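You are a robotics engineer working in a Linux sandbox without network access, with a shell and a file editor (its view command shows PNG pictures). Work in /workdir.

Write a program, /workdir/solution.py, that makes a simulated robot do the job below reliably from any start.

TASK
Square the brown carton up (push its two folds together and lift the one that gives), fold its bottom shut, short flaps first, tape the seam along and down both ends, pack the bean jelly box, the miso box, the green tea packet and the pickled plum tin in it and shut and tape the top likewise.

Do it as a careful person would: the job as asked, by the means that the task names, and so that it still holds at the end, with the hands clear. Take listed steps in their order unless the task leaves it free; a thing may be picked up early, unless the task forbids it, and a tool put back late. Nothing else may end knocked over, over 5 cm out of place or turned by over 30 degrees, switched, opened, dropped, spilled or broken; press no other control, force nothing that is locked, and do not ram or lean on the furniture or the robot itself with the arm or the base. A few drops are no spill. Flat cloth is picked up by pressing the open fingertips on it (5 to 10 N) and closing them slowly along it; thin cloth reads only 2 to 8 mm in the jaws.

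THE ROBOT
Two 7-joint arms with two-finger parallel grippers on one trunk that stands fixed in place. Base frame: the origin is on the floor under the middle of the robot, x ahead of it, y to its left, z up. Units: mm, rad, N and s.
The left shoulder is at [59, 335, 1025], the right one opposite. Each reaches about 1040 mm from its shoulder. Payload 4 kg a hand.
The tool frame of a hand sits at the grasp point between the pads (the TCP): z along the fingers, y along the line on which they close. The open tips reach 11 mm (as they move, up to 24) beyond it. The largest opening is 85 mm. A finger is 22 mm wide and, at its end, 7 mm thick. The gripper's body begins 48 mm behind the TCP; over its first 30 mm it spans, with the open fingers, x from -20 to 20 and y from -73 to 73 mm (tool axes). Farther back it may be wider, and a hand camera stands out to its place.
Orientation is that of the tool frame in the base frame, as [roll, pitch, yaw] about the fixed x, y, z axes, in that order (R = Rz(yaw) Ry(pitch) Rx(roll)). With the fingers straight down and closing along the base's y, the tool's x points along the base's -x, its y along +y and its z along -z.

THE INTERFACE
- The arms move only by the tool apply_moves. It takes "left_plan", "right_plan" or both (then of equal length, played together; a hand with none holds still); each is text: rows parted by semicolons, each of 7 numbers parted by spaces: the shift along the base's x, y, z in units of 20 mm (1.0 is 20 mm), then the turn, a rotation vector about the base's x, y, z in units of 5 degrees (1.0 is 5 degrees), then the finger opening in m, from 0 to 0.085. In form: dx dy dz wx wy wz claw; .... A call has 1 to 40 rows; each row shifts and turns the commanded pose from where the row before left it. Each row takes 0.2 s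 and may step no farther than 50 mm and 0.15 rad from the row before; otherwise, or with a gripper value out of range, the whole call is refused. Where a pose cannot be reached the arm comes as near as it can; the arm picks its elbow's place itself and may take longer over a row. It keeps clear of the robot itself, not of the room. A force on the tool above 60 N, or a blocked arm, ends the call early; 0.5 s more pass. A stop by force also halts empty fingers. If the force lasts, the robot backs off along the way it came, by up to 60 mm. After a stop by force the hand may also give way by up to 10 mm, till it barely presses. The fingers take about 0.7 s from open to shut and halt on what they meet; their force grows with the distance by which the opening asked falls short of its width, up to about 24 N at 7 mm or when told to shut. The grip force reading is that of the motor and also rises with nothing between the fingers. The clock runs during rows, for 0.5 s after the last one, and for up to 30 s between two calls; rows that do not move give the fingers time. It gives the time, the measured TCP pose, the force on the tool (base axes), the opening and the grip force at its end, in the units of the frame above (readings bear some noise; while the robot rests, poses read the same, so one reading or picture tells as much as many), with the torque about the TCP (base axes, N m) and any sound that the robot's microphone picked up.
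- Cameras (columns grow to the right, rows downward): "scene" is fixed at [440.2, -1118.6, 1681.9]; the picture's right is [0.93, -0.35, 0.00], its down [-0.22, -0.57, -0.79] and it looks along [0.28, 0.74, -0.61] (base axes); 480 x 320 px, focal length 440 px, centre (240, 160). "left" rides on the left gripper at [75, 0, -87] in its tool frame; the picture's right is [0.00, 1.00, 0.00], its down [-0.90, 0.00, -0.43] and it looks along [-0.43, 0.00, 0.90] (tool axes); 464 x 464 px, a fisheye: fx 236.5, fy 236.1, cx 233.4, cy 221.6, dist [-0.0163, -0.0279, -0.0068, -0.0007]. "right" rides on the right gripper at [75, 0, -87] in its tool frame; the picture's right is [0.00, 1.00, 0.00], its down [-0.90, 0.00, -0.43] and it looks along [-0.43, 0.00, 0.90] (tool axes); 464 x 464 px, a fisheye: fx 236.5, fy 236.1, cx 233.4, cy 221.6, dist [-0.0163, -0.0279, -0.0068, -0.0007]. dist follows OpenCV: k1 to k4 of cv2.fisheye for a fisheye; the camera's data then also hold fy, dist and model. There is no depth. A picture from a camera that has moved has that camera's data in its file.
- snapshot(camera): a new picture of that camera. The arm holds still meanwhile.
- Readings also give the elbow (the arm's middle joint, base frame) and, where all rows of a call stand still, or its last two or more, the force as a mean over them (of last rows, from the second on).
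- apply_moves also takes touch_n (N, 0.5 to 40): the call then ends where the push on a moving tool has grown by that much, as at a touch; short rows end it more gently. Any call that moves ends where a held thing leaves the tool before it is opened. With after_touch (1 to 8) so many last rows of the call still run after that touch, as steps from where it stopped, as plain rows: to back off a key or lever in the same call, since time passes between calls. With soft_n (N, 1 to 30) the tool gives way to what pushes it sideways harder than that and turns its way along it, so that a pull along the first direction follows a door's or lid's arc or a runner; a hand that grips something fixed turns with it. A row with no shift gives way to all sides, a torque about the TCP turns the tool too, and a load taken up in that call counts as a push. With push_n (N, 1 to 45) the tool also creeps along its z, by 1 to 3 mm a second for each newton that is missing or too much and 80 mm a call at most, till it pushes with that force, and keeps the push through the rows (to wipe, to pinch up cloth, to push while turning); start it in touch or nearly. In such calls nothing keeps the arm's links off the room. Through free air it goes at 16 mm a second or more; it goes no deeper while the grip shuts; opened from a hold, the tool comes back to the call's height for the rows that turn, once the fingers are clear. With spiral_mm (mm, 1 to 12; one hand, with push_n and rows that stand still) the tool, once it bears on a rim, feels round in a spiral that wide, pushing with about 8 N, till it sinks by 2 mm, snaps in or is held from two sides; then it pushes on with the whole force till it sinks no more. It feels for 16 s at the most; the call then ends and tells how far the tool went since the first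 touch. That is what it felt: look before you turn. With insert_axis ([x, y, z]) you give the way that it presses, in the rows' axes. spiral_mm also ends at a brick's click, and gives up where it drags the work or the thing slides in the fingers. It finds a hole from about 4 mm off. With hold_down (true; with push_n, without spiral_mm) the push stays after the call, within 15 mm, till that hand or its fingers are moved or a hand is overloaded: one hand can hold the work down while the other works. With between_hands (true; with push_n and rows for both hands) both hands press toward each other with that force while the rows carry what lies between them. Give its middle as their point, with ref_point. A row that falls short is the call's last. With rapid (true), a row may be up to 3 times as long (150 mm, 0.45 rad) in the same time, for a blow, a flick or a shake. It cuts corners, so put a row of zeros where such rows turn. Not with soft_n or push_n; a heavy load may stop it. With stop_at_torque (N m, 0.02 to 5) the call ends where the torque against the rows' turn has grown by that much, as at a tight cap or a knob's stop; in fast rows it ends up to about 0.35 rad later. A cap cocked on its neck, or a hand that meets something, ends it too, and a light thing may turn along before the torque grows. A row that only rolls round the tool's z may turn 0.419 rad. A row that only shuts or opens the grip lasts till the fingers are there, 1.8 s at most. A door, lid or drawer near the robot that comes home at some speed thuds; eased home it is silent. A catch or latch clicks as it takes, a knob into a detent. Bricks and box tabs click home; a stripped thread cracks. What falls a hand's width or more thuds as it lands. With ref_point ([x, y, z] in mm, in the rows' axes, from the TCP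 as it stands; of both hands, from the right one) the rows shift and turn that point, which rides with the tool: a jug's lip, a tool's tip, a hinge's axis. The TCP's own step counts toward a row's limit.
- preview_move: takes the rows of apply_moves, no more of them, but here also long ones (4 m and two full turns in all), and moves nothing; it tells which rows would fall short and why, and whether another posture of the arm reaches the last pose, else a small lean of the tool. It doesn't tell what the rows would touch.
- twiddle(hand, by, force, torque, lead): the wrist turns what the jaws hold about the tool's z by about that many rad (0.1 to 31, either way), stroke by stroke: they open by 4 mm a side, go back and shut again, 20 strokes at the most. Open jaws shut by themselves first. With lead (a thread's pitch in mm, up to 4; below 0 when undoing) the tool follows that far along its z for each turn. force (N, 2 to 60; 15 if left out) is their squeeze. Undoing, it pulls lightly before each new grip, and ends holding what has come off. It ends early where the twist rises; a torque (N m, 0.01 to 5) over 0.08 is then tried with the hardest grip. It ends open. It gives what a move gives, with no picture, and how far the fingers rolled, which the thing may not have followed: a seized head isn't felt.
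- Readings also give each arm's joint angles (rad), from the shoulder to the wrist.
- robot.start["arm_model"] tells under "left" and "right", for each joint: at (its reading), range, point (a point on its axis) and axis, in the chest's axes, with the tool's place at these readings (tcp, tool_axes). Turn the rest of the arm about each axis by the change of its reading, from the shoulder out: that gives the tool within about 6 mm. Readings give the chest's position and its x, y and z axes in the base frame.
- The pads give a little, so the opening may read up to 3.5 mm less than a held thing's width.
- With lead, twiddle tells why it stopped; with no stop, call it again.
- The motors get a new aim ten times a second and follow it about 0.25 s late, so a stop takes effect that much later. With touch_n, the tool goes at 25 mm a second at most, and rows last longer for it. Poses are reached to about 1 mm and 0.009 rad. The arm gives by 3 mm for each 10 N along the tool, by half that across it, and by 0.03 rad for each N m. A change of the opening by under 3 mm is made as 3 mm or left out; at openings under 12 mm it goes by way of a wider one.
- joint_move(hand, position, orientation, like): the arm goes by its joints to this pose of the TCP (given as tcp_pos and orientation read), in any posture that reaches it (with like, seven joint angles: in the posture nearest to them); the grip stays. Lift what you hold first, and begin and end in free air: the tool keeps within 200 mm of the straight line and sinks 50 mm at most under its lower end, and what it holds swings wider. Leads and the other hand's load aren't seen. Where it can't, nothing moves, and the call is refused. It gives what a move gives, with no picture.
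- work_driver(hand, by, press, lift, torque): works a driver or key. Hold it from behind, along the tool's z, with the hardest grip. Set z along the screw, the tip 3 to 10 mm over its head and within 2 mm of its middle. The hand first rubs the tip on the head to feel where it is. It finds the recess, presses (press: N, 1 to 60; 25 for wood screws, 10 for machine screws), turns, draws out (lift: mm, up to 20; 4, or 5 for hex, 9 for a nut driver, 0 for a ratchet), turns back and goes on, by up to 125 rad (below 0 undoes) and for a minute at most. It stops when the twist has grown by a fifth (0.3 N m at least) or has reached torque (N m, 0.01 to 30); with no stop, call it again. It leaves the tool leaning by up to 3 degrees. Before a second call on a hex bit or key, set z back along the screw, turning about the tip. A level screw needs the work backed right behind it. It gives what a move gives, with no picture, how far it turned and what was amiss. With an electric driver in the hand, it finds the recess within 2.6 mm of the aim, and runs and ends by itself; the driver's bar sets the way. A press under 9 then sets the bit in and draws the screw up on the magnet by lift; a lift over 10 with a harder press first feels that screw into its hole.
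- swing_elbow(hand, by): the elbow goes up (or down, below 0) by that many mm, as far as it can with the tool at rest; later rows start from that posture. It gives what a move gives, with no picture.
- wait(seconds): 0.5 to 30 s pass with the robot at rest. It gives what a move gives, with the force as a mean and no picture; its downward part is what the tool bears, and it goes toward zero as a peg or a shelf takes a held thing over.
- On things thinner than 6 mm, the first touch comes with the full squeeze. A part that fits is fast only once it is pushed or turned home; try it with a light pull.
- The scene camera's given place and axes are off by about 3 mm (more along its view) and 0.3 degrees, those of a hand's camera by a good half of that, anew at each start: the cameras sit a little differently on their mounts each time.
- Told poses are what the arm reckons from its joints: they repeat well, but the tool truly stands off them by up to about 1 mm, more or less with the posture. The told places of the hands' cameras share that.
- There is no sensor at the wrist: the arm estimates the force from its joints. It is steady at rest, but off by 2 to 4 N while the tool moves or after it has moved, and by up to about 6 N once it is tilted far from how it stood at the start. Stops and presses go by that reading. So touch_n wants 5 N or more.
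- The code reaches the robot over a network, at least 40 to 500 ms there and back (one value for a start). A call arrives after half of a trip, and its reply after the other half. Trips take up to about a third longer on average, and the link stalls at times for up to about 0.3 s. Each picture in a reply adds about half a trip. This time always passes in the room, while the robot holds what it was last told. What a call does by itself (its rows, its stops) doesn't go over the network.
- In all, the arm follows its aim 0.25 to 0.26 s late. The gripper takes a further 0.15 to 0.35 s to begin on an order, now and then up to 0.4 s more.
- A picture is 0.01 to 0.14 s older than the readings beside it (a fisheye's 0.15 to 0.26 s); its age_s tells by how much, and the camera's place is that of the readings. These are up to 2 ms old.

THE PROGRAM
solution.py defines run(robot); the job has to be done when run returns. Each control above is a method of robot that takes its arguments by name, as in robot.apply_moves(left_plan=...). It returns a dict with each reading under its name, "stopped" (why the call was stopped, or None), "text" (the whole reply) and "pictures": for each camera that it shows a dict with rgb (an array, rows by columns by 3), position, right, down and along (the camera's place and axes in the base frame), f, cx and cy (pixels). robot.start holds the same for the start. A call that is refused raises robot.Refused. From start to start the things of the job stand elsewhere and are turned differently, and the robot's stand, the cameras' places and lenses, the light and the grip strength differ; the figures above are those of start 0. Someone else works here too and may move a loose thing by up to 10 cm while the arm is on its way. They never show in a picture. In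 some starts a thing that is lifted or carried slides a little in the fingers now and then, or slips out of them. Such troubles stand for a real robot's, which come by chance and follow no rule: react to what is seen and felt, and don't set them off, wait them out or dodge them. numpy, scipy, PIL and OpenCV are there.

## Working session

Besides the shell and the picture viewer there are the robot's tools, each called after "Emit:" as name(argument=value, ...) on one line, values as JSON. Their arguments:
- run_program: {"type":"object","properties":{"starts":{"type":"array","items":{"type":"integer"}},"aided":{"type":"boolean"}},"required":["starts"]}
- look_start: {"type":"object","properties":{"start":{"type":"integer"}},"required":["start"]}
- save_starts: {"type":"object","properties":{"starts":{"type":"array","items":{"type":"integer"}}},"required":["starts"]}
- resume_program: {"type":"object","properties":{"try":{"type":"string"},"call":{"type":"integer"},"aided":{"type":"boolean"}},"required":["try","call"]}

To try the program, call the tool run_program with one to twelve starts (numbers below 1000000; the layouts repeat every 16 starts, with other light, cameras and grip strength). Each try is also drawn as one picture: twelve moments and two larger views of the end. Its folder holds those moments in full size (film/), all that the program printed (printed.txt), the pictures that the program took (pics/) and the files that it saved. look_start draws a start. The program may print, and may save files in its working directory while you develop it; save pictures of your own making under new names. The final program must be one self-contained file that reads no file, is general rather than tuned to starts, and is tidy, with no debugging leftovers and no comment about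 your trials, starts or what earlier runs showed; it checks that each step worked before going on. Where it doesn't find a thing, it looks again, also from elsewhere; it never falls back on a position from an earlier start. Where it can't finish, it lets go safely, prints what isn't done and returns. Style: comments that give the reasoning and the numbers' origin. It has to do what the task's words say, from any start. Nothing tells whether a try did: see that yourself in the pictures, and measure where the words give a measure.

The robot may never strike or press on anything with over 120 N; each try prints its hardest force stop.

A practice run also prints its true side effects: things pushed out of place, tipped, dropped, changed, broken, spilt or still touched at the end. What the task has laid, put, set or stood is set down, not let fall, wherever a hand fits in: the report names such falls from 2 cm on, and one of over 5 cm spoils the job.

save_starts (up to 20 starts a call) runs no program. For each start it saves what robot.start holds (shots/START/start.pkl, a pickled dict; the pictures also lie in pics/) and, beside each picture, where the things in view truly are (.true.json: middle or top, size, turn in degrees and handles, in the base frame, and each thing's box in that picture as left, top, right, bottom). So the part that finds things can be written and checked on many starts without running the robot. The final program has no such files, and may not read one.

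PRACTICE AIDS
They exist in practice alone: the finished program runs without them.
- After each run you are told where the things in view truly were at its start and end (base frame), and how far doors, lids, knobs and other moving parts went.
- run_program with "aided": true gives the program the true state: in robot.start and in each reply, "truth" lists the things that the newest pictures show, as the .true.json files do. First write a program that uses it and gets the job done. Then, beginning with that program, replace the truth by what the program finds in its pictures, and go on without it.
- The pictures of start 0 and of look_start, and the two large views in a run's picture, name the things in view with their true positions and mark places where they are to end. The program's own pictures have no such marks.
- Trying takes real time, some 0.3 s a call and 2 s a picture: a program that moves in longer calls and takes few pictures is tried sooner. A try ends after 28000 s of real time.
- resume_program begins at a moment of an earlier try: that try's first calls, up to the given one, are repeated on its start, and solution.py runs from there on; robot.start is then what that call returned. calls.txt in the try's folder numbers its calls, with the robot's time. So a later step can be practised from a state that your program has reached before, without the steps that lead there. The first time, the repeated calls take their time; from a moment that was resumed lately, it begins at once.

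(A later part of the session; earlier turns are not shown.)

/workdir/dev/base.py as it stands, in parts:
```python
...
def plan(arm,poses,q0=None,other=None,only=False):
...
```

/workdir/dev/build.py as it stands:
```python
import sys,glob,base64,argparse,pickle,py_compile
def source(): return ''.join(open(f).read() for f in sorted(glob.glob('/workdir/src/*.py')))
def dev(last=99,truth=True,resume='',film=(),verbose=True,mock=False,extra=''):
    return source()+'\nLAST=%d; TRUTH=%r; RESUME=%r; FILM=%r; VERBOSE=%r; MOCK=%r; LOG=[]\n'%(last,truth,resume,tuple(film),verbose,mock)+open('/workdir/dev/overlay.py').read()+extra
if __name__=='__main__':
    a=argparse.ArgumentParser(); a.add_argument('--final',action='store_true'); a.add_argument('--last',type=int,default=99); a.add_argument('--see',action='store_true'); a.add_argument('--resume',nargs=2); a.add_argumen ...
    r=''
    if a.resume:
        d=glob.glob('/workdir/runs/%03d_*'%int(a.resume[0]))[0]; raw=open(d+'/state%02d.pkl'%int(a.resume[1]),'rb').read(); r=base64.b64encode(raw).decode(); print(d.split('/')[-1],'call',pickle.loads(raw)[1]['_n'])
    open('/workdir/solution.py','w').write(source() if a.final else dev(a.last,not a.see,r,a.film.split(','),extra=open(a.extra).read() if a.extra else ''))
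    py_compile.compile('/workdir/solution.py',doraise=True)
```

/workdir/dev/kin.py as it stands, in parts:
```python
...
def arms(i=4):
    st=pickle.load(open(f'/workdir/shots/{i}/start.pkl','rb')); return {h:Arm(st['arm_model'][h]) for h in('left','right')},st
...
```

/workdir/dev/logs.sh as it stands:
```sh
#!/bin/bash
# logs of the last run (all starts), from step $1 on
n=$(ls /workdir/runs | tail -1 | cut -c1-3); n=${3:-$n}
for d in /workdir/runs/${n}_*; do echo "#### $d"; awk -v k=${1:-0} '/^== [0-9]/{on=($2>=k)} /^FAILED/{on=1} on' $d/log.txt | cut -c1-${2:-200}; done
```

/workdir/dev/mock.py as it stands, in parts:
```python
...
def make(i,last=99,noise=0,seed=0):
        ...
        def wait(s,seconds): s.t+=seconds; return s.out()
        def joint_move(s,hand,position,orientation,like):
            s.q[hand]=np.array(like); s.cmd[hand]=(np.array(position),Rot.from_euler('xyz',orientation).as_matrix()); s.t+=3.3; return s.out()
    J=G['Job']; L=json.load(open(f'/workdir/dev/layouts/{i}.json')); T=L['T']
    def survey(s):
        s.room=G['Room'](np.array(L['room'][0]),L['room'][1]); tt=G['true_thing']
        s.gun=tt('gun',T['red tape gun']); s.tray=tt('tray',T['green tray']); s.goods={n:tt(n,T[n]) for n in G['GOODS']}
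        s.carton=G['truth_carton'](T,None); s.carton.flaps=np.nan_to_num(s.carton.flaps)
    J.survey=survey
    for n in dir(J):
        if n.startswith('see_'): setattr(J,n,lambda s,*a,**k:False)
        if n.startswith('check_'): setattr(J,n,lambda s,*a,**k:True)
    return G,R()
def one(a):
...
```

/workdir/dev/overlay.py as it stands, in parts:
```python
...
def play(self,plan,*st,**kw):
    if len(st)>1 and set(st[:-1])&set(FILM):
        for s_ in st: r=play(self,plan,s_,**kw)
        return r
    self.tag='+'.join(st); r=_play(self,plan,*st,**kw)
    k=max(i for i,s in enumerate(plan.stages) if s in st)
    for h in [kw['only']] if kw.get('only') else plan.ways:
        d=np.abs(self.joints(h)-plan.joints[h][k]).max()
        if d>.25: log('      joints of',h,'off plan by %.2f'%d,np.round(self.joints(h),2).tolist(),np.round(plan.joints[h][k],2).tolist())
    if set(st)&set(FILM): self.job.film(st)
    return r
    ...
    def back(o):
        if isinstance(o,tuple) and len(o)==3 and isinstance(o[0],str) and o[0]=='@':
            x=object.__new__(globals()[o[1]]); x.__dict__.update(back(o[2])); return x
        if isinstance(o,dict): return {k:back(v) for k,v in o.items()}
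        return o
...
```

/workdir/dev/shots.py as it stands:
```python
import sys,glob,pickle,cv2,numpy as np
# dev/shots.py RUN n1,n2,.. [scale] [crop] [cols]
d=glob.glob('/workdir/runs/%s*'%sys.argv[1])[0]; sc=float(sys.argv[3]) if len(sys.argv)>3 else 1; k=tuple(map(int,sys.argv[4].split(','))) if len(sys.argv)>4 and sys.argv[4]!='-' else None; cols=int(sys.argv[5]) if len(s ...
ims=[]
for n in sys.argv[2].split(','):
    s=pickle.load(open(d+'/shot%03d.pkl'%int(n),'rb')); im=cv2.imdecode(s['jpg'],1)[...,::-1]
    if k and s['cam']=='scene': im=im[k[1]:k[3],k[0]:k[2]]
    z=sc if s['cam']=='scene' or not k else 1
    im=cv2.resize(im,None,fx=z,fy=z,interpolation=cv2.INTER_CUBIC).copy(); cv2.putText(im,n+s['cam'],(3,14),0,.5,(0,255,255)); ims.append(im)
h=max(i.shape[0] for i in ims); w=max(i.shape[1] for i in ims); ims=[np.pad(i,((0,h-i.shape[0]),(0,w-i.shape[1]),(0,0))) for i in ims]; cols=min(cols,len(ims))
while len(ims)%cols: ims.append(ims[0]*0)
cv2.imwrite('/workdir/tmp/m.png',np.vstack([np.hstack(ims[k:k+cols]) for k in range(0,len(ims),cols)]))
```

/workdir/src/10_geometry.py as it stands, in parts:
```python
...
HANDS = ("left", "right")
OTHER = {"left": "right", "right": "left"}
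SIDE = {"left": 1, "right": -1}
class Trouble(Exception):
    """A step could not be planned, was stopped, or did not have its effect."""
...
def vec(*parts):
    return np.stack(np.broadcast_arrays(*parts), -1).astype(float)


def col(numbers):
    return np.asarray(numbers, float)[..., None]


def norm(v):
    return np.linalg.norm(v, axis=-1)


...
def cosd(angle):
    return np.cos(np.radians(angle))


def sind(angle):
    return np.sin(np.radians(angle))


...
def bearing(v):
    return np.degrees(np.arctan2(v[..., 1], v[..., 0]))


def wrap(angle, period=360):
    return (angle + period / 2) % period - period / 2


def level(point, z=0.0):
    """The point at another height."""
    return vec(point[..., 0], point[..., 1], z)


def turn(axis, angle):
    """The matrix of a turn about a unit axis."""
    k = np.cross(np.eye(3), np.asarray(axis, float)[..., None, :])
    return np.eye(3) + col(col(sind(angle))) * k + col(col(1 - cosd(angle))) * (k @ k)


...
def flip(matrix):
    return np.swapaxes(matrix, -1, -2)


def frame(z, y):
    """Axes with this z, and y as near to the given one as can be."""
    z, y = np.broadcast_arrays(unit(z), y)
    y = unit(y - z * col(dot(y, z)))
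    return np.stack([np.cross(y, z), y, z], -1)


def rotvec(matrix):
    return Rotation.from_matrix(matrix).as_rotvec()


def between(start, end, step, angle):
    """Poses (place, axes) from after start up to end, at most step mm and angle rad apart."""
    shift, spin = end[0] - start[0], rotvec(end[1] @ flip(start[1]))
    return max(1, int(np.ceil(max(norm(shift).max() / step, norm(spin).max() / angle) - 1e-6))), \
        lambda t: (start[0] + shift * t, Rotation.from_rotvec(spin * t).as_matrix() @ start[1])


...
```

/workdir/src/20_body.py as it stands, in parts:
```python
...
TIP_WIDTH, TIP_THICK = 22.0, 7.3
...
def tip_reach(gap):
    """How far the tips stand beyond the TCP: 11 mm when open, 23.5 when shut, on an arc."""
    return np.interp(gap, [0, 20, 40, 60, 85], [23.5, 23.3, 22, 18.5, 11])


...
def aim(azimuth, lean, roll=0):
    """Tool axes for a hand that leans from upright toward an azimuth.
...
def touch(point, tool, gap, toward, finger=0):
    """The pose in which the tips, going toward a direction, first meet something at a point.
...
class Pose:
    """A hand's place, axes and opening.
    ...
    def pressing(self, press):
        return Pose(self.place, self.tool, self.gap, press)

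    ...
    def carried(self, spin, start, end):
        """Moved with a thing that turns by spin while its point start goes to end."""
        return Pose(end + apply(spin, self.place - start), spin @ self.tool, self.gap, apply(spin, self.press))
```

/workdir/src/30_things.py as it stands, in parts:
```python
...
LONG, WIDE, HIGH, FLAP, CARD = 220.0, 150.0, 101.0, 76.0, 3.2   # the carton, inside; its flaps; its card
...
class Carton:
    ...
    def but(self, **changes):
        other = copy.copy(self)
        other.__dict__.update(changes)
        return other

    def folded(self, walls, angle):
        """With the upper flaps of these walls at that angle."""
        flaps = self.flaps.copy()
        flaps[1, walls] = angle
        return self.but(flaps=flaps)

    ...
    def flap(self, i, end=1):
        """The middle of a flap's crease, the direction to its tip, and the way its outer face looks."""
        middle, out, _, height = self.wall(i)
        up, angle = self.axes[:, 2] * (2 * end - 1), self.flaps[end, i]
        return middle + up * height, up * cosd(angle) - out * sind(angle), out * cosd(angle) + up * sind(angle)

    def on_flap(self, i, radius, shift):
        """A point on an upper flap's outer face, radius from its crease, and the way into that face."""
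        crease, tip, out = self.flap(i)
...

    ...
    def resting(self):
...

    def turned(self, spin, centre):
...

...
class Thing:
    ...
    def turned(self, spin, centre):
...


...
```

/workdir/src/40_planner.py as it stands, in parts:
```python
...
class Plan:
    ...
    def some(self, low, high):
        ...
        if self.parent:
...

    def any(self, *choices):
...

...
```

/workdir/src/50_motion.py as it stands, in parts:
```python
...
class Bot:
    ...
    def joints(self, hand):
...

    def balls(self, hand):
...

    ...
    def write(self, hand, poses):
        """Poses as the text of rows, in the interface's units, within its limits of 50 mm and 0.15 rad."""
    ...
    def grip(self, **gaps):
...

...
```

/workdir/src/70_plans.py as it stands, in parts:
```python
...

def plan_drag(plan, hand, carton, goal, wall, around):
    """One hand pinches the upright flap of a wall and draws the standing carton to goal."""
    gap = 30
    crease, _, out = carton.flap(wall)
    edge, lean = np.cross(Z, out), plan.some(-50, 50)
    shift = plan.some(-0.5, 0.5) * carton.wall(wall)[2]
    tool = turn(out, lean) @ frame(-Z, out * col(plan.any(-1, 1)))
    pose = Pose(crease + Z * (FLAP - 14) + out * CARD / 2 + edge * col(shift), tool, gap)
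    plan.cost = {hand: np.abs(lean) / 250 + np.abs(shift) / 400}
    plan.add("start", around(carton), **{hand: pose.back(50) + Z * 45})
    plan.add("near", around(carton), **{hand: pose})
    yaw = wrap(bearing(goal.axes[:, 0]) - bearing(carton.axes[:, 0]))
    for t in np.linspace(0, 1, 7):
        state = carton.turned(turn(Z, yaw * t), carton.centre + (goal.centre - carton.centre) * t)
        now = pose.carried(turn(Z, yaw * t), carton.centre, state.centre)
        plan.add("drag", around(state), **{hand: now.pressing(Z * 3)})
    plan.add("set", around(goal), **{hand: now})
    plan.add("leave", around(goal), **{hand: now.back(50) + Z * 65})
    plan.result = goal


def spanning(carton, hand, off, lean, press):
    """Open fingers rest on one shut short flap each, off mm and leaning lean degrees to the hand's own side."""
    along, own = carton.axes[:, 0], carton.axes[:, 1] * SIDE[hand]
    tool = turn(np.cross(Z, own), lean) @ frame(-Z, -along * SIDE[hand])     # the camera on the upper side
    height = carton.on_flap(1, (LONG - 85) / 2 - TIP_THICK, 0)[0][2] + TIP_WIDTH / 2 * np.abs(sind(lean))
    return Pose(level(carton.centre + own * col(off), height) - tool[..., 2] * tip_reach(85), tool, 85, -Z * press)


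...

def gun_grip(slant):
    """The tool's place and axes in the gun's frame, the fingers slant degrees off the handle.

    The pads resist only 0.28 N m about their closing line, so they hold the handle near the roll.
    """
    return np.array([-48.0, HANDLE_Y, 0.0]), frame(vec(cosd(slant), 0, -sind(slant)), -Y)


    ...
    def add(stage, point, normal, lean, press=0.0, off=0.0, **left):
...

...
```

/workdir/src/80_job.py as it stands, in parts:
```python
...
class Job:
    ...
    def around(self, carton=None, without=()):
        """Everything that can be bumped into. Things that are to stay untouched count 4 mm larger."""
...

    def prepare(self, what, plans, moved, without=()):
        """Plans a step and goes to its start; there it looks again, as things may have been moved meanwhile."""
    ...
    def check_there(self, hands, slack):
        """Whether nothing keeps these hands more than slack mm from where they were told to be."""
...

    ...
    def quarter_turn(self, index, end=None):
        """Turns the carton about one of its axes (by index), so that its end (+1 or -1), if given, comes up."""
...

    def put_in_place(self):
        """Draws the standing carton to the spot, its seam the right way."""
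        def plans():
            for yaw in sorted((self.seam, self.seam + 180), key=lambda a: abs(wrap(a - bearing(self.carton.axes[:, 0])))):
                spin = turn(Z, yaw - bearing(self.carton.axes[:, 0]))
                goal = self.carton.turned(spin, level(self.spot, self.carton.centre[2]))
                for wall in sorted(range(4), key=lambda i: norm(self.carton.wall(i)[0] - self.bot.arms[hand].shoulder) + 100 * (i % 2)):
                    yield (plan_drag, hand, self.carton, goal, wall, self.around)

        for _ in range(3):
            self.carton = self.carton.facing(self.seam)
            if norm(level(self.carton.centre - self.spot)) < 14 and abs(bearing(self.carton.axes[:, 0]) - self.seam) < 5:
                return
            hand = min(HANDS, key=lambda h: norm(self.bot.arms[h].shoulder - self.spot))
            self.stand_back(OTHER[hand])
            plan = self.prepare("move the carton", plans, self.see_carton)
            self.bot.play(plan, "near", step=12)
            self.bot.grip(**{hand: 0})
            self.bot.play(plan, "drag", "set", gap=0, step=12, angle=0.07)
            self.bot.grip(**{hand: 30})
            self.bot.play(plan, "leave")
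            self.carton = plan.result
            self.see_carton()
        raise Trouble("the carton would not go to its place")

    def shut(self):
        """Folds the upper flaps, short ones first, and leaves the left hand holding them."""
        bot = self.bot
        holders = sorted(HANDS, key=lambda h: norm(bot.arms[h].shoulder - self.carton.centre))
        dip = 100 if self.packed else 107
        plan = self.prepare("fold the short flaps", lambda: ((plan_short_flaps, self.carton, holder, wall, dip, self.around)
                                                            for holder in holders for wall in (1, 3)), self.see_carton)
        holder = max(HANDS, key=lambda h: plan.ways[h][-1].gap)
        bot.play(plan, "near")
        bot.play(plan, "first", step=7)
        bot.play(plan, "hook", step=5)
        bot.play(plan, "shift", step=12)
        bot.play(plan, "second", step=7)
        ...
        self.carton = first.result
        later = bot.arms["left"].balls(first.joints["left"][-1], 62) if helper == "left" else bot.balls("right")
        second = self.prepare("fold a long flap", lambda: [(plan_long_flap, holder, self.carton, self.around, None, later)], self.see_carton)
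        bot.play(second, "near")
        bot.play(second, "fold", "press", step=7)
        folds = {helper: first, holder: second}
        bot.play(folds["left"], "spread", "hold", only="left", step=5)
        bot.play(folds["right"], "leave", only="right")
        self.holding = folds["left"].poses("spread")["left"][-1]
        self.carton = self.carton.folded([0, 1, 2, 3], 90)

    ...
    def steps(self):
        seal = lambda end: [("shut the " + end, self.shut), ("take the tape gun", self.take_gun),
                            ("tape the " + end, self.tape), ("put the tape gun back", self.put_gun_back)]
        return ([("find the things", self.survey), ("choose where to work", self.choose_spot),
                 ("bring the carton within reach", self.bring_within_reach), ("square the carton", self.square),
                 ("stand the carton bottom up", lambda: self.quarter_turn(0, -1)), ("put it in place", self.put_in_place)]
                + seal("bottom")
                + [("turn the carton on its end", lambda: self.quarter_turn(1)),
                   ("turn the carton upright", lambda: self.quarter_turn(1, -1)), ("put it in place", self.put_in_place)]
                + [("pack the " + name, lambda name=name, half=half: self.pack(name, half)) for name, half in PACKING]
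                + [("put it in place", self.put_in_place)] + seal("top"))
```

```bash
cd /workdir && cp src/70_plans.py tmp/70_backing.py && cp src/80_job.py tmp/80_backing.py && python3 - <<'E'
s=open('src/70_plans.py').read()
a=s.index('def spanning'); b=s.index('def gun_grip')
s=s[:a]+'''ON_EDGE = (0, 12, 25, 38, 50)   # the angles through which a flap is led by its edge


def over_edge(out, tilt, lean, roll):
    """Tool axes that tilt outward over a flap and lean along it; at whole quarters of roll, an edge of the tips lies across its edge."""
    return turn(np.cross(Z, out), tilt) @ turn(out, lean) @ frame(-Z, out) @ turn(Z, roll)


def folding(carton, wall, angle, shift, radius, tilt, tool):
    """Shut fingers hold an upper flap at an angle.

    A fresh crease (0.27 N m short, 0.62 N m long) is far stiffer than the carton (1 N) is heavy,
    so a push on the flap's face would shove the carton away. So the tips bear down on the flap's edge
    as they lead it over: the force stays steep enough for the table's friction (0.5) to hold.
    From 50 degrees on that is so anyway, and they slide down the face toward radius.
    """
    carton = carton.folded(wall, angle)
    out, tip = carton.wall(wall)[1], carton.flap(wall)[1]
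    point, into = carton.on_flap(wall, FLAP + (radius - FLAP) * np.interp(angle, (50, 90), (0, 1)), shift)
    if angle > 50:
        return touch(point, tool, 0, into).pressing(into * 3)
    down = -Z * col(cosd(tilt)) - out * col(sind(tilt))
    return touch(point, tool, 0, down).pressing(-tip * np.interp(angle, (0, 25, 50), (5, 7, 3)))


def plan_short_flaps(plan, carton, holder, wall, around):
    """The holder folds one short flap, the helper the other; then the holder's open fingers span both.

    Let go, a flap springs back nearly half way and would jam the long flaps. Shut, the two
    flaps' tips are 68 mm apart, so the open fingers (85 mm) rest on one each, beside the seam.
    """
    helper, other_wall = OTHER[holder], (wall + 2) % 4
    own, out = carton.axes[:, 1] * SIDE[holder], carton.axes[:, 0] * (2 - wall)
    mine, theirs, radius = plan.some(18, 26), plan.some(-45, 45), plan.some(26, 50)
    sideways, finger = plan.some(-12, 20) * (np.cross(out, Z) @ own), plan.any(-1, 1)
    tilt, lean, roll = plan.some(12, 28), plan.some(-58, 58), plan.any(0, 90, 180, 270)
    later = plan.some(0, 45), plan.some(-30, 30), plan.some(-40, 40)
    plan.cost = {holder: np.abs(sideways) / 300, helper: (50 - radius) / 300 + (roll % 180 == 0) / 20 + norm(vec(*later)) / 500}
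    span = LONG / 2 - (85 + TIP_THICK) / 2

    def state(first, second):
        return carton.folded(wall, first).folded(other_wall, second)

    def tilted(angle):
        return over_edge(out, angle, sideways, 90 - 90 * finger)

    def hands(angle):
        t = np.interp(angle, (38, 90), (0, 1))
        tool = over_edge(-out, tilt + later[0] * t, lean + later[1] * t, roll + later[2] * t)
        return {holder: folding(carton, wall, min(angle, 88), own * col(mine), span + 1.5 * TIP_THICK, 14, tilted(14 - 11 * t)),
                helper: folding(carton, other_wall, angle, own * col(theirs), radius, tilt, tool)}

    def hold(gap, angle, tilt):
        """The outer finger stays at its end of the span."""
        point = state(angle, 0).on_flap(wall, span, own * col(mine))[0]
        return touch(point, tilted(tilt), gap, -Z, finger).pressing(-Z * 3)

    plan.add("start", around(carton), **{h: p.pressing(0 * Z) + Z * 45 for h, p in hands(0).items()})
    plan.add("near", around(carton), **{h: p.pressing(0 * Z) + Z * 8 for h, p in hands(0).items()})
    for angle in (*ON_EDGE, 63, 76, 88, 98):
        plan.add("fold", around(state(min(angle, 88), angle)), **hands(angle))
    # The finger that travels is tilted clear of the card, which it would else drag along.
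    for gap, tilt_now in ((0, 3), (28, 5), (56, 5), (85, 5)):
        plan.add("span", around(state(92, 98)), **{holder: hold(gap, 92, tilt_now)})
    plan.result = state(96, 96)
    plan.add("span", around(state(96, 98)), **{holder: hold(85, 96, 0)})
    last = hands(98)[helper].pressing(0 * Z)
    plan.add("leave", around(plan.result), **{helper: last - out * 8 + Z * 10})
    plan.add("leave", around(plan.result), **{helper: last.back(30) - out * 45 + Z * 20})
    plan.add("leave", around(plan.result), **{helper: last.back(60) - out * 60 + Z * 55})


HOLD = 15.0     # aimed this far below the top, a hand presses with about 20 N; the four flaps push back with 14


def plan_long_flap(plan, hand, carton, around, spanning=None, later=None):
    """A hand folds the long flap on its side and presses it down.

    For the first long flap the other hand is still spanning the short ones, and then withdraws.
    The left hand will then spread its fingers aslant over the seam to hold both flaps, near the
    end where the tape arrives last: so it turns their line level and 35 degrees or more off the seam.
    later is the other arm's balls by then, if it has no part in this plan.
    """
    wall, other = 1 + SIDE[hand], OTHER[hand]
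    along, across, _ = carton.axes.T
    out = across * SIDE[hand]
    tilt, lean, roll = plan.some(12, 30), plan.some(-58, 58), plan.any(0, 90, 180, 270)
    tool, more = over_edge(out, tilt, lean, roll), plan.some(0, 35)
    shift = along * col(plan.some(-42, -10) if hand == "left" else plan.some(-25, 70))
    plan.cost = {hand: (roll % 180 == 0) / 20 + more / 500}

    def push(angle):
        tilted = turn(np.cross(Z, out), more * np.interp(angle, (50, 90), (0, 1))) @ tool
        return folding(carton, wall, angle, shift, 54, tilt, tilted)

    holder = {other: spanning + Z * 3} if spanning else {}
    plan.busy = tuple(holder)
    plan.add("start", around(carton), **{hand: push(0).pressing(0 * Z) + Z * 35 + out * 20}, **holder)
    plan.add("near", around(carton), **{hand: push(0).pressing(0 * Z) + Z * 8})
    for angle in (*ON_EDGE, 63, 76, 90):
        plan.result = carton.folded(wall, angle)
        plan.add("fold", around(plan.result), **{hand: push(angle)})
    plan.add("press", around(plan.result), **{hand: push(90).pressing(-Z * HOLD)})
    if spanning:
        plan.add("withdraw", around(plan.result), **{other: spanning.back(110)})
        plan.add("withdraw", around(plan.result), **{other: spanning.back(110) - out * 70})
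    shut = around(carton.folded([0, 2], 90))
    if hand == "right":
        plan.other[len(plan.stages)] = later
        plan.add("wait", shut, right=push(90))
        plan.add("leave", shut, right=push(90) + Z * 20)
        plan.add("leave", shut, right=push(90).back(110) + Z * 70)
        return
    finger, point = plan.any(-1, 1), plan.result.on_flap(wall, 54, shift)[0]
    level_tool = aim(bearing(out) + plan.some(35, 62), plan.some(28, 70), 90 - 90 * finger)
    plan.cost["left"] = plan.cost["left"] + norm(rotvec(level_tool @ flip(push(90).tool))) / 10
    turning = between((point, push(90).tool), (point, level_tool), 1, 1)[1]
    for t in np.linspace(0, 1, 7):
        plan.add("turn", around(plan.result), left=touch(point, turning(t)[1], 0, -Z).pressing(-Z * 9))
    # The finger that is farther from the seam stays where it is, the other one goes over.
    plan.other[len(plan.stages)] = later
    for gap in (0, 15, 30, 45, 62):
        plan.add("spread", shut, left=touch(point, level_tool, gap, -Z, -finger))
    plan.add("hold", shut, left=touch(point, level_tool, 62, -Z, -finger).pressing(-Z * HOLD))


'''+s[b:]
s=s.replace('def plan_drag(plan, hand, carton, goal, wall, around):','def plan_drag(plan, hand, carton, goal, wall, lift, around):').replace('**{hand: now.pressing(Z * 3)})','**{hand: now.pressing(Z * lift)})')
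open('src/70_plans.py','w').write(s)
s=open('src/80_job.py').read()
a=s.index('        dip = 100'); b=s.index('        self.holding = folds')
s=s[:a]+'''        plan = self.prepare("fold the short flaps", lambda: ((plan_short_flaps, self.carton, holder, wall, self.around)
                                                            for holder in holders for wall in (1, 3)), self.see_carton)
        holder = max(HANDS, key=lambda h: plan.ways[h][-1].gap)
        bot.play(plan, "near")
        bot.play(plan, "fold", step=6, angle=0.06)
        if not self.check_there(HANDS, 9):
            raise Trouble("the short flaps jammed")
        bot.play(plan, "span", step=5)
        bot.play(plan, "leave", step=12)
        self.carton = plan.result
        helper = OTHER[holder]
        first = self.prepare("fold a long flap", lambda: [(plan_long_flap, helper, self.carton, self.around, bot.told[holder])],
                             self.see_carton)
        bot.play(first, "near", only=helper, step=10)
        bot.play(first, "fold", "press", only=helper, step=6, angle=0.06)
        bot.play(first, "withdraw", only=holder)
        if helper == "left":
            bot.play(first, "turn", only=helper, step=6)
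        self.carton = first.result
        later = bot.arms["left"].balls(first.joints["left"][-1], 62) if helper == "left" else bot.balls("right")
        second = self.prepare("fold a long flap", lambda: [(plan_long_flap, holder, self.carton, self.around, None, later)], self.see_carton)
        bot.play(second, "near", step=10)
        bot.play(second, "fold", "press", "turn", step=6, angle=0.06)
        folds = {helper: first, holder: second}
        bot.play(folds["left"], "spread", "hold", only="left", step=5)
        bot.play(folds["right"], "leave", only="right")
'''+s[b:]
s=s.replace('yield (plan_drag, hand, self.carton, goal, wall, self.around)','yield (plan_drag, hand, self.carton, goal, wall, 3 if self.packed else 15, self.around)')
s=s.replace('''            if norm(level(self.carton.centre - self.spot)) < 14 and abs(bearing(self.carton.axes[:, 0]) - self.seam) < 5:
''','''            if (norm(level(self.carton.centre - self.spot)) < 14 and abs(bearing(self.carton.axes[:, 0]) - self.seam) < 5
                    and abs(self.carton.skew - 90) < 3):
''')
open('src/80_job.py','w').write(s)
s=open('dev/overlay.py').read()
s=s.replace("    if len(st)>1 and set(st[:-1])&set(FILM):","    st=[s_ for s_ in st if s_ in plan.stages]\n    if len(st)>1 and set(st[:-1])&set(FILM):")
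open('dev/overlay.py','w').write(s)
E
cat >> dev/mock.py <<'E'
E
python3 - <<'E'
s=open('/workdir/dev/mock.py').read()
# optional: start directly with the standing carton at the spot
s=s.replace("    J.survey=survey\n","""    J.survey=survey
    if os.environ.get('STAND'):
        def stand(s): s.carton=G['Carton'](s.spot,G['turn'](G['Z'],s.seam),90).resting()
        J.bring_within_reach=stand; J.square=lambda s:None; qt=J.quarter_turn; J.quarter_turn=lambda s,i,e=None:qt(s,i,e) if i else None
""")
open('/workdir/dev/mock.py','w').write(s)
E
STAND=1 python3 dev/mock.py 1,3,10,11 6; tail -n 6 tmp/mock1.txt
```

```text
 1 spot [621. -85. 740.] -39.0 6:fold=0.47 | FAILED 6 shut the bottom Trouble('no way to fold a long flap (too little room)')  (40s)
      PLAN FAIL fold a long flap ['0.28>0.28>0.28>0.28']
           why: 0.28 r fold10 [ -7 -46   7] s18 ; 0.84 r ease press11[ 0.1  0.6 -0.3  1.5  0.1  0.8 -2.6] ; 0.99 apart fold9 [ 87 -12 -91]-[   0    0 -165]
 3 spot [ 373.8 -565.9  740. ] -33.0 6:fold=0.35 | == END call 32 t=104  (20s)
10 spot [592.8 208.  740. ] -42.0 6:fold=0.39 | == END call 22 t=74  (21s)
11 spot [637.7 235.5 740. ] -42.0  | FAILED 6 shut the bottom Trouble("no way to fold the short flaps (out of the left arm's reach)")  (11s)
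      PLAN FAIL fold the short flaps ['reach:left>reach:left', 'room:right>room:right', 'reach:right>reach:right', 'reach:right>reach:right']
           why: left reach 0 ; right reach 449 fold9 121 b[-42 -15 -93] s12 fold10 53 b[   0    0 -102] s12 fold11 26 b[   0    0 -102] s12 fold12 10 b[  7 -55 -63] s12 leave23 2 b[  0 -18 -64] s12 leave24 1 b[  7 -40 -45] s12
           why: left reach 2500 ; right reach 343 fold9 72 b[ 70 -12 -90] s12 fold10 23 b[   0    0 -102] s12 fold11 7 b[   0    0 -102] s12 fold12 2 b[   0    0 -130] s12 fold13 1 b[   0    0 -130] s12 fold15 0 b[ 70 -12 -90] s12
           why: right reach 0 ; left reach 2061
           why: right reach 0 ; left reach 55 fold9 2 b[   0    0 -102] s12 fold10 0 b[   0    0 -102] s12
== 6 shut the bottom  call 0  t=0
 plan fold the short flaps =0.47 0.36>0.42>0.45>0.47 reach:left>reach:left reach:left>reach:left reach:left>reach:left 19s ['r az-120 ln19', 'l az167 ln45']
      why: 0.47 r reach start0 ; 0.49 r span16 [   0    0 -102] s12 ; 0.55 apart span16 [ -7 -25 -27]-[ -7  67 -40]
 PLAN FAIL fold a long flap ['0.28>0.28>0.28>0.28']
      why: 0.28 r fold10 [ -7 -46   7] s18 ; 0.84 r ease press11[ 0.1  0.6 -0.3  1.5  0.1  0.8 -2.6] ; 0.99 apart fold9 [ 87 -12 -91]-[   0    0 -165]
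FAILED 6 shut the bottom Trouble('no way to fold a long flap (too little room)') 
```

```bash
cd /workdir && python3 - <<'E'
s=open('src/70_plans.py').read()
s=s.replace('''    mine, theirs, radius = plan.some(18, 26), plan.some(-45, 45), plan.some(26, 50)
    sideways, finger = plan.some(-12, 20) * (np.cross(out, Z) @ own), plan.any(-1, 1)
    tilt, lean, roll = plan.some(12, 28), plan.some(-58, 58), plan.any(0, 90, 180, 270)
    later = plan.some(0, 45), plan.some(-30, 30), plan.some(-40, 40)
''','''    mine, theirs, radius = plan.some(12, 36), plan.some(-45, 52), plan.some(26, 50)
    sideways, pitch, finger = plan.some(-12, 20) * (np.cross(out, Z) @ own), plan.some(-4, 14), plan.any(-1, 1)
    tilt, lean, roll = plan.some(-4, 28), plan.some(-20, 60) * (np.cross(out, Z) @ own), plan.any(0, 90, 180, 270)
    later = plan.some(0, 50), plan.some(-30, 30), plan.some(-40, 40)
''')
s=s.replace('''        t = np.interp(angle, (38, 90), (0, 1))
        tool = over_edge(-out, tilt + later[0] * t, lean + later[1] * t, roll + later[2] * t)
        return {holder: folding(carton, wall, min(angle, 88), own * col(mine), span + 1.5 * TIP_THICK, 14, tilted(14 - 11 * t)),
                helper: folding(carton, other_wall, angle, own * col(theirs), radius, tilt, tool)}
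''','''        early, late = np.interp(angle, (25, 76), (0, 1)), np.interp(angle, (50, 88), (0, 1))
        tilt_now = np.minimum(tilt + later[0] * early, 38 + 60 * late)
        tool = over_edge(-out, tilt_now, lean + later[1] * early, roll + later[2] * late)
        return {holder: folding(carton, wall, min(angle, 88), own * col(mine), span + 1.5 * TIP_THICK, pitch, tilted(pitch + (3 - pitch) * late)),
                helper: folding(carton, other_wall, angle, own * col(theirs), radius, tilt_now, tool)}
''')
s=s.replace('''    plan.add("leave", around(plan.result), **{helper: last.back(60) - out * 60 + Z * 55})
''','''    plan.add("leave", around(plan.result), **{helper: last.back(60) - out * 60 + Z * 55})
    for angle in (45, 70, 90):      # the holder must leave room for the first long flap
        plan.add("room", around(plan.result.folded(1 + SIDE[helper], angle)))
''')
s=s.replace("tilt, lean, roll = plan.some(12, 30), plan.some(-58, 58)","tilt, lean, roll = plan.some(8, 30), plan.some(-58, 58)")
open('src/70_plans.py','w').write(s)
E
STAND=1 python3 dev/mock.py 1,3,10,11 6; tail -n 6 tmp/mock1.txt
```

```text
 1 spot [621. -85. 740.] -39.0  | == END call 29 t=94  (6s)
 3 spot [ 373.8 -565.9  740. ] -33.0  | == END call 30 t=98  (14s)
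10 spot [592.8 208.  740. ] -42.0  | == END call 25 t=83  (6s)
11 spot [637.7 235.5 740. ] -42.0  | FAILED 6 shut the bottom Trouble("no way to fold the short flaps (out of the left arm's reach)")  (4s)
      PLAN FAIL fold the short flaps ['reach:left>reach:left', '-1.88', 'reach:right>reach:right', 'reach:right>reach:right']
           why: left reach 0 ; right reach 751 fold7 301 b[ 7 -3 19] s21 fold8 179 b[-42  15 -93] s12 fold12 28 b[   0    0 -130] s12
           why: -1.88 apart span17 [ -7  67 -40]-[ -7 -25 -27] ; 0.06 r fold13 [   0    0 -130] s12 ; 0.54 r reach leave25
           why: right reach 0 ; left reach 2204
           why: right reach 0 ; left reach 4 fold8 2 b[  0 -18 -64] s12 fold9 1 b[  0 -18 -64] s12 fold10 0 b[  0 -18 -64] s12
== 5 put it in place  call 0  t=0
== 6 shut the bottom  call 0  t=0
 plan fold the short flaps =1.00 1.00 2s ['r az-109 ln8', 'l az174 ln52']
 plan fold a long flap =1.00 1.00 2s ['l az92 ln65', 'r az-128 ln8']
 plan fold a long flap =1.00 1.00 1s ['r az-145 ln28']
== END call 29 t=94 
```

```bash
cd /workdir && sed -i 's/FLAP + (radius - FLAP)/FLAP + (radius - FLAP)/' src/70_plans.py && ls runs | tail -5 && python3 - <<'E'
import glob,re
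s=open('/workdir/dev/build.py').read()
s=s.replace("d=glob.glob('/workdir/runs/%03d_*'%int(a.resume[0]))[0]","rr=a.resume[0].split('_'); d=glob.glob('/workdir/runs/%03d_*%s'%(int(rr[0]),'start'+rr[1] if rr[1:] else ''))[0]")
open('/workdir/dev/build.py','w').write(s)
s=open('/workdir/dev/shots.py').read()
s=s.replace("d=glob.glob('/workdir/runs/%s*'%sys.argv[1])[0];","rr=sys.argv[1].split('_'); d=glob.glob('/workdir/runs/%03d_*%s'%(int(rr[0]),'start'+rr[1] if rr[1:] else ''))[0];")
open('/workdir/dev/shots.py','w').write(s)
E
python3 dev/build.py --last 6 --resume 42_0 5 --film drag,fold,span,press,turn,hold
```

```text
042_start0
042_start10
042_start13
042_start2
042_start3
042_start0 call 52
```

Emit:
resume_program(try="042_start0", call=52, aided=true)

```text
start 0: the program ran to its end; ended at 215 s after 43 calls; force stops 0; side effects: none; picture: runs/043_start0/film.png
truly, at the start (base frame, mm): bean jelly box middle [735.0, 153.0, 758.0], turned -95.0 degrees; brown carton inside top [680.0, -75.0, 818.0], turned -108.0 degrees; miso box middle [661.0, 199.0, 764.0], turned -95.0 degrees; green tea packet middle [580.0, 206.0, 762.0], turned -95.0 degrees; pickled plum tin middle [609.0, 107.0, 765.0], turned -95.0 degrees; green tray middle [654.0, 160.0, 747.0], turned -95.0 degrees; brown carton back bottom flap middle [592.0, -204.0, 751.0], turned to 0.0 degrees (shut 90.0, open 0.0); brown carton left bottom flap middle [652.0, -29.0, 748.0], turned to 0.0 degrees (shut 90.0, open 0.0); brown carton front bottom flap middle [638.0, -61.0, 742.0], turned to 0.0 degrees (shut 90.0, open 0.0); brown carton back wall middle [677.0, -231.0, 751.0], turned to 178.0 degrees (shut 90.0, open 0.0); brown carton right wall middle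 [666.0, -265.0, 744.0], turned to 2.0 degrees (shut 90.0, open 0.0); brown carton left wall middle [733.0, -55.0, 748.0], turned to 2.0 degrees (shut 90.0, open 0.0)
truly, at the end (base frame, mm): brown carton middle [560.0, -172.0, 866.0], turned -45.0 degrees; bean jelly box middle [735.0, 153.0, 758.0], turned -95.0 degrees; brown carton inside top [614.0, -118.0, 911.0], turned -45.0 degrees; miso box middle [661.0, 199.0, 764.0], turned -95.0 degrees; green tea packet middle [580.0, 206.0, 762.0], turned -95.0 degrees; pickled plum tin middle [609.0, 107.0, 765.0], turned -95.0 degrees; brown carton front bottom flap middle [560.0, -172.0, 955.0], turned to -0.1 degrees (shut 90.0, open 0.0); brown carton left bottom flap middle [538.0, -42.0, 951.0], turned to -0.0 degrees (shut 90.0, open 0.0); brown carton right bottom flap middle [696.0, -200.0, 951.0], turned to -0.0 degrees (shut 90.0, open 0.0); brown carton back bottom flap middle [675.0, -70.0, 955.0], turned to 0.0 degrees (shut 90.0, open 0.0); brown carton left wall middle [538.0, -42.0, 866.0], turned to 86.5 degrees (shut 90.0, open 0.0); brown carton right wall middle [697.0, -200.0, 866.0], turned to 86.5 degrees (shut 90.0, open 0.0); brown carton back wall middle [675.0, -70.0, 866.0], turned to 93.5 degrees (shut 90.0, open 0.0); brown carton front top flap middle [560.0, -172.0, 778.0], turned to 0.3 degrees (shut 90.0, open 0.0); brown carton left top flap middle [538.0, -42.0, 782.0], turned to -0.0 degrees (shut 90.0, open 0.0); brown carton right top flap middle [696.0, -200.0, 782.0], turned to -0.0 degrees (shut 90.0, open 0.0)
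truly, parts that move: brown carton back bottom flap turns from 90 (shut) to 0 (open) degrees: 0 at the start, 0 to 0 on the way, 0 at the end; brown carton left bottom flap turns from 90 (shut) to 0 (open) degrees: 0 at the start, 0 to 0 on the way, -0 at the end; brown carton front bottom flap turns from 90 (shut) to 0 (open) degrees: 0 at the start, -2.2 to 0.8 on the way, -0.1 at the end; brown carton back wall turns from 90 (shut) to 0 (open) degrees: 178 at the start, 45 to 178 on the way, 93.5 at the end; brown carton right wall turns from 90 (shut) to 0 (open) degrees: 2 at the start, 2 to 135 on the way, 86.5 at the end; brown carton left wall turns from 90 (shut) to 0 (open) degrees: 2 at the start, 2 to 135 on the way, 86.5 at the end; brown carton left top flap turns from 90 (shut) to 0 (open) degrees: 0 at the start, 0 to 0 on the way, -0 at the end; brown carton front top flap turns from 90 (shut) to 0 (open) degrees: 0 at the start, 0 to 0.3 on the way, 0.3 at the end
```

```bash
cd /workdir && dev/logs.sh 2 190
```

```text
#### /workdir/runs/043_start0
== 5 put it in place  call 52  t=158
 plan move the carton =1.00 1.00 0s ['r az122 ln4']
   63   179 drag      R e[ 0  0 -1] F[-2  0 -2] g4 
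      ## frbofl=-2.2 lewa=86.8 off [ 2  3 12] [-2 -1 37]
   65   180 set       R e[0 0 0] F[ 0 -1  0] g4 
 plan move the carton =1.00 1.00 0s ['r az135 ln4']
   76   194 drag      R e[ 0  1 -1] F[0 0 0] g4 
      ## frbofl=-2.2 lewa=86.5 off [-3 -2 12] [-2  0  0]
   78   196 set       R e[0 0 0] F[ 0 -2 -1] g4 
 plan move the carton =1.00 1.00 1s ['r az135 ln4']
   89   210 drag      R e[ 0  0 -1] F[-2 -1 -1] g4 
      ## frbofl=-2.1 lewa=86.5 off [ 0 -2 12] [-2  0  0]
   91   211 set       R e[0 0 0] F[-1  0 -1] g4 
FAILED 5 put it in place Trouble('the carton would not go to its place') 
```

```bash
cd /workdir && python3 - <<'E'
s=open('src/70_plans.py').read()
a=s.index('def plan_drag'); b=s.index('ON_EDGE =')
s=s[:a]+'''def plan_drag(plan, hand, carton, goal, wall, soft, around):
    """One hand pinches the upright flap of a wall and takes the standing carton to goal.

    A soft carton, open at both ends, is lifted clear, and so settles 3.5 degrees short of square,
    which would wedge the short flaps. It is drawn the last 14 mm along the held wall, with the
    opposite one on the table: friction then pulls it square and keeps it so.
    """
    gap = 30
    crease, _, out = carton.flap(wall)
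    edge, lean = np.cross(Z, out), plan.some(-50, 50)
    shift = plan.some(-0.5, 0.5) * carton.wall(wall)[2]
    tool = turn(out, lean) @ frame(-Z, out * col(plan.any(-1, 1)))
    pose = Pose(crease + Z * (FLAP - 14) + out * CARD / 2 + edge * col(shift), tool, gap)
    plan.cost = {hand: np.abs(lean) / 250 + np.abs(shift) / 400}
    plan.add("start", around(carton), **{hand: pose.back(50) + Z * 45})
    plan.add("near", around(carton), **{hand: pose})
    yaw = wrap(bearing(goal.axes[:, 0]) - bearing(carton.axes[:, 0]))
    last = turn(Z, yaw) @ edge * (14, -20)[wall % 2] * soft
    for t in np.linspace(0, 1, 7):
        state = carton.turned(turn(Z, yaw * t), carton.centre + (goal.centre - last - carton.centre) * t)
        now = pose.carried(turn(Z, yaw * t), carton.centre, state.centre)
        plan.add("drag", around(state), **{hand: now.pressing(Z * (15 if soft else 3))})
    plan.add("set", around(state), **{hand: now.pressing(Z * 3)})
    plan.add("set", around(goal), **{hand: (now + last).pressing(Z * 3)})
    plan.add("set", around(goal), **{hand: now + last})
    plan.add("leave", around(goal), **{hand: (now + last).back(50) + Z * 65})
    plan.result = goal


'''+s[b:]
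open('src/70_plans.py','w').write(s)
s=open('src/80_job.py').read()
s=s.replace('3 if self.packed else 15, self.around','soft, self.around').replace('def put_in_place(self):','def put_in_place(self, soft=False):')
s=s.replace('''            self.bot.play(plan, "drag", "set", gap=0, step=12, angle=0.07)
''','''            self.bot.play(plan, "drag", gap=0, step=12, angle=0.07)
            self.bot.play(plan, "set", gap=0, step=4)
''')
s=s.replace('and abs(self.carton.skew - 90) < 3):','and not (soft and abs(self.carton.skew - 90) > 2.5)):')
s=s.replace('self.quarter_turn(0, -1)), ("put it in place", self.put_in_place)]','self.quarter_turn(0, -1)), ("put it in place", lambda: self.put_in_place(True))]')
open('src/80_job.py','w').write(s)
E
python3 dev/build.py --last 6 --resume 42_0 5 --film set,fold,span,press,turn,hold
```

```text
042_start0 call 52
```

Emit:
resume_program(try="042_start0", call=52, aided=true)

```text
start 0: the program ran to its end; ended at 219 s after 43 calls; force stops 0; side effects: none; picture: runs/044_start0/film.png
truly, at the start (base frame, mm): bean jelly box middle [735.0, 153.0, 758.0], turned -95.0 degrees; brown carton inside top [680.0, -75.0, 818.0], turned -108.0 degrees; miso box middle [661.0, 199.0, 764.0], turned -95.0 degrees; green tea packet middle [580.0, 206.0, 762.0], turned -95.0 degrees; pickled plum tin middle [609.0, 107.0, 765.0], turned -95.0 degrees; green tray middle [654.0, 160.0, 747.0], turned -95.0 degrees; brown carton back bottom flap middle [592.0, -204.0, 751.0], turned to 0.0 degrees (shut 90.0, open 0.0); brown carton left bottom flap middle [652.0, -29.0, 748.0], turned to 0.0 degrees (shut 90.0, open 0.0); brown carton front bottom flap middle [638.0, -61.0, 742.0], turned to 0.0 degrees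 (shut 90.0, open 0.0); brown carton back wall middle [677.0, -231.0, 751.0], turned to 178.0 degrees (shut 90.0, open 0.0); brown carton right wall middle [666.0, -265.0, 744.0], turned to 2.0 degrees (shut 90.0, open 0.0); brown carton left wall middle [733.0, -55.0, 748.0], turned to 2.0 degrees (shut 90.0, open 0.0)
truly, at the end (base frame, mm): brown carton middle [560.0, -172.0, 866.0], turned -45.0 degrees; bean jelly box middle [735.0, 153.0, 758.0], turned -95.0 degrees; brown carton inside top [614.0, -117.0, 911.0], turned -45.0 degrees; miso box middle [661.0, 199.0, 764.0], turned -95.0 degrees; green tea packet middle [580.0, 206.0, 762.0], turned -95.0 degrees; pickled plum tin middle [609.0, 107.0, 765.0], turned -95.0 degrees; brown carton front bottom flap middle [560.0, -172.0, 955.0], turned to -0.2 degrees (shut 90.0, open 0.0); brown carton left bottom flap middle [539.0, -42.0, 951.0], turned to -0.0 degrees (shut 90.0, open 0.0); brown carton right bottom flap middle [697.0, -200.0, 951.0], turned to -0.0 degrees (shut 90.0, open 0.0); brown carton back bottom flap middle [676.0, -71.0, 955.0], turned to 0.0 degrees (shut 90.0, open 0.0); brown carton left wall middle [539.0, -42.0, 866.0], turned to 86.0 degrees (shut 90.0, open 0.0); brown carton right wall middle [697.0, -200.0, 866.0], turned to 86.0 degrees (shut 90.0, open 0.0); brown carton back wall middle [676.0, -71.0, 866.0], turned to 94.0 degrees (shut 90.0, open 0.0); brown carton front top flap middle [560.0, -172.0, 778.0], turned to 0.2 degrees (shut 90.0, open 0.0); brown carton left top flap middle [539.0, -42.0, 782.0], turned to -0.0 degrees (shut 90.0, open 0.0); brown carton right top flap middle [697.0, -200.0, 782.0], turned to -0.0 degrees (shut 90.0, open 0.0)
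truly, parts that move: brown carton back bottom flap turns from 90 (shut) to 0 (open) degrees: 0 at the start, 0 to 0 on the way, 0 at the end; brown carton left bottom flap turns from 90 (shut) to 0 (open) degrees: 0 at the start, 0 to 0 on the way, -0 at the end; brown carton front bottom flap turns from 90 (shut) to 0 (open) degrees: 0 at the start, -2.2 to 0.7 on the way, -0.2 at the end; brown carton back wall turns from 90 (shut) to 0 (open) degrees: 178 at the start, 92.1 to 178 on the way, 94 at the end; brown carton right wall turns from 90 (shut) to 0 (open) degrees: 2 at the start, 2 to 87.9 on the way, 86 at the end; brown carton left wall turns from 90 (shut) to 0 (open) degrees: 2 at the start, 2 to 87.9 on the way, 86 at the end; brown carton right bottom flap turns from 90 (shut) to 0 (open) degrees: -0 at the start, -0 to -0 on the way, -0 at the end; brown carton right top flap turns from 90 (shut) to 0 (open) degrees: -0 at the start, -0 to -0 on the way, -0 at the end
```

```bash
cd /workdir && dev/logs.sh 2 190
```

```text
#### /workdir/runs/044_start0
== 5 put it in place  call 52  t=158
 plan move the carton =1.00 1.00 1s ['r az128 ln4']
   63   179 drag      R e[0 0 0] F[-1  0 -2] g4 
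   64   181 set       R e[0 0 0] F[ 0  1 -1] g4 
      ## lewa=86.7 off [1 5 0] [ 0  0 36]
 plan move the carton =1.00 1.00 1s ['r az134 ln4']
   76   195 drag      R e[ 0  0 -1] F[ 0 -3 -1] g4 
   77   198 set       R e[ 0 -1  0] F[-1  0  1] g4 
      ## lewa=86.3 off [0 0 0] [0 0 0]
 plan move the carton =1.00 1.00 1s ['r az135 ln4']
   89   212 drag      R e[ 0  0 -1] F[-1 -2 -2] g4 
   90   214 set       R e[0 0 0] F[-3  0  0] g4 
      ## lewa=86 off [-1  1  1] [0 0 0]
FAILED 5 put it in place Trouble('the carton would not go to its place') 
```

```bash
cd /workdir && python3 - <<'E'
s=open('src/70_plans.py').read()
a=s.index('def plan_drag'); b=s.index('ON_EDGE =')
s=s[:a]+'''def pinching(carton, wall, shift, tool):
    """Fingers, still open, either side of an upright flap's edge."""
    return Pose(carton.on_flap(wall, FLAP + 7, shift)[0] - carton.wall(wall)[1] * CARD / 2 - tool[..., 2] * tip_reach(0), tool, 30)


def plan_drag(plan, hand, carton, goal, wall, around):
    """One hand pinches the upright flap of a wall and draws the standing carton to goal."""
    out = carton.wall(wall)[1]
    lean, shift = plan.some(-50, 50), plan.some(-0.5, 0.5) * carton.wall(wall)[2]
    pose = pinching(carton, wall, np.cross(Z, out) * col(shift), over_edge(out, 0, lean, plan.any(0, 180)))
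    plan.cost = {hand: np.abs(lean) / 250 + np.abs(shift) / 400}
    plan.add("start", around(carton), **{hand: pose.back(50) + Z * 45})
    plan.add("near", around(carton), **{hand: pose})
    yaw = wrap(bearing(goal.axes[:, 0]) - bearing(carton.axes[:, 0]))
    for t in np.linspace(0, 1, 7):
        state = carton.turned(turn(Z, yaw * t), carton.centre + (goal.centre - carton.centre) * t)
        now = pose.carried(turn(Z, yaw * t), carton.centre, state.centre)
        plan.add("drag", around(state), **{hand: now.pressing(Z * 3)})
    plan.add("set", around(goal), **{hand: now})
    plan.add("leave", around(goal), **{hand: now.back(50) + Z * 65})
    plan.result = goal


'''+s[b:]
s=s.replace('''def pinching(carton, wall, shift, tool):
    """Fingers, still open, either side of an upright flap's edge."""
    return Pose(carton.on_flap(wall, FLAP + 7, shift)[0] - carton.wall(wall)[1] * CARD / 2 - tool[..., 2] * tip_reach(0), tool, 30)
''','''def pinching(carton, wall, shift, tool):
    """Fingers, still open, either side of an upright flap, their pads' middle 4 mm below its edge."""
    return Pose(carton.on_flap(wall, FLAP - 4, shift)[0] - carton.wall(wall)[1] * CARD / 2 - tool[..., 2] * 6, tool, 26)
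''')
a=s.index('    plan.add("start", around(carton), **{h: p.pressing(0 * Z) + Z * 45'); b=s.index('    for angle in (*ON_EDGE, 63, 76, 88, 98)')
s=s[:a]+'''    def pinches(carton):
        poses = {}
        for hand, i, off, tool in ((holder, wall, mine, (sideways, 90 - 90 * finger)), (helper, other_wall, theirs, (lean, roll - roll % 180))):
            face = carton.wall(i)[1]
            edge = np.cross(Z, face)
            poses[hand] = pinching(carton, i, edge * col(off * np.sign(edge @ own)), over_edge(face, 0, *tool))
        return poses

    # Open at both ends, the carton settles some degrees askew and would wedge the flaps: so the hands
    # first take it by these and twist it square, as the table's friction will then keep it.
    if abs(askew.skew - 90) > 1.5:
        plan.add("start", around(askew), **{h: p + Z * 60 for h, p in pinches(askew).items()})
        plan.add("take", around(askew), **pinches(askew))
        plan.add("twist", around(carton), **pinches(carton))
        plan.add("rise", around(carton), **{h: p + Z * 36 for h, p in pinches(carton).items()})
    else:
        plan.add("start", around(carton), **{h: p.pressing(0 * Z) + Z * 45 for h, p in hands(0).items()})
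    plan.add("near", around(carton), **{h: p.pressing(0 * Z) + Z * 14 for h, p in hands(0).items()})
'''+s[b:]
s=s.replace('''def plan_short_flaps(plan, carton, holder''','''def plan_short_flaps(plan, askew, holder''').replace('''    helper, other_wall = OTHER[holder], (wall + 2) % 4
    own, out''','''    carton, helper, other_wall = askew.but(skew=90), OTHER[holder], (wall + 2) % 4
    own, out''').replace("(roll % 180 == 0) / 20 + norm(vec(*later))","(roll % 180 > 0) / 20 + norm(vec(*later))")
open('src/70_plans.py','w').write(s)
s=open('src/80_job.py').read()
s=s.replace('wall, soft, self.around','wall, self.around').replace('def put_in_place(self, soft=False):','def put_in_place(self):')
s=s.replace('''            self.bot.play(plan, "drag", gap=0, step=12, angle=0.07)
            self.bot.play(plan, "set", gap=0, step=4)
            self.bot.grip(**{hand: 30})
''','''            self.bot.play(plan, "drag", "set", gap=0, step=12, angle=0.07)
            self.bot.grip(**{hand: 26})
''')
s=s.replace('''if (norm(level(self.carton.centre - self.spot)) < 14 and abs(bearing(self.carton.axes[:, 0]) - self.seam) < 5
                    and not (soft and abs(self.carton.skew - 90) > 2.5)):''','if norm(level(self.carton.centre - self.spot)) < 14 and abs(bearing(self.carton.axes[:, 0]) - self.seam) < 5:')
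s=s.replace('lambda: self.put_in_place(True))]','self.put_in_place)]')
s=s.replace('''        bot.play(plan, "near")
        bot.play(plan, "fold", step=6, angle=0.06)
''','''        if "twist" in plan.stages:
            bot.play(plan, "take", step=12)
            bot.grip(left=0, right=0)
            bot.play(plan, "twist", gap=0, angle=0.015)
            bot.grip(left=26, right=26)
        bot.play(plan, "rise", "near")
        bot.play(plan, "fold", step=6, angle=0.06)
''')
open('src/80_job.py','w').write(s)
E
STAND=1 python3 dev/mock.py 1,10 6; python3 dev/build.py --last 6 --resume 42_0 5 --film twist,near,fold,span,press,turn,hold
```

```text
 1 spot [621. -85. 740.] -39.0  | == END call 30 t=97  (6s)
10 spot [592.8 208.  740. ] -42.0  | == END call 26 t=87  (7s)
042_start0 call 52
```

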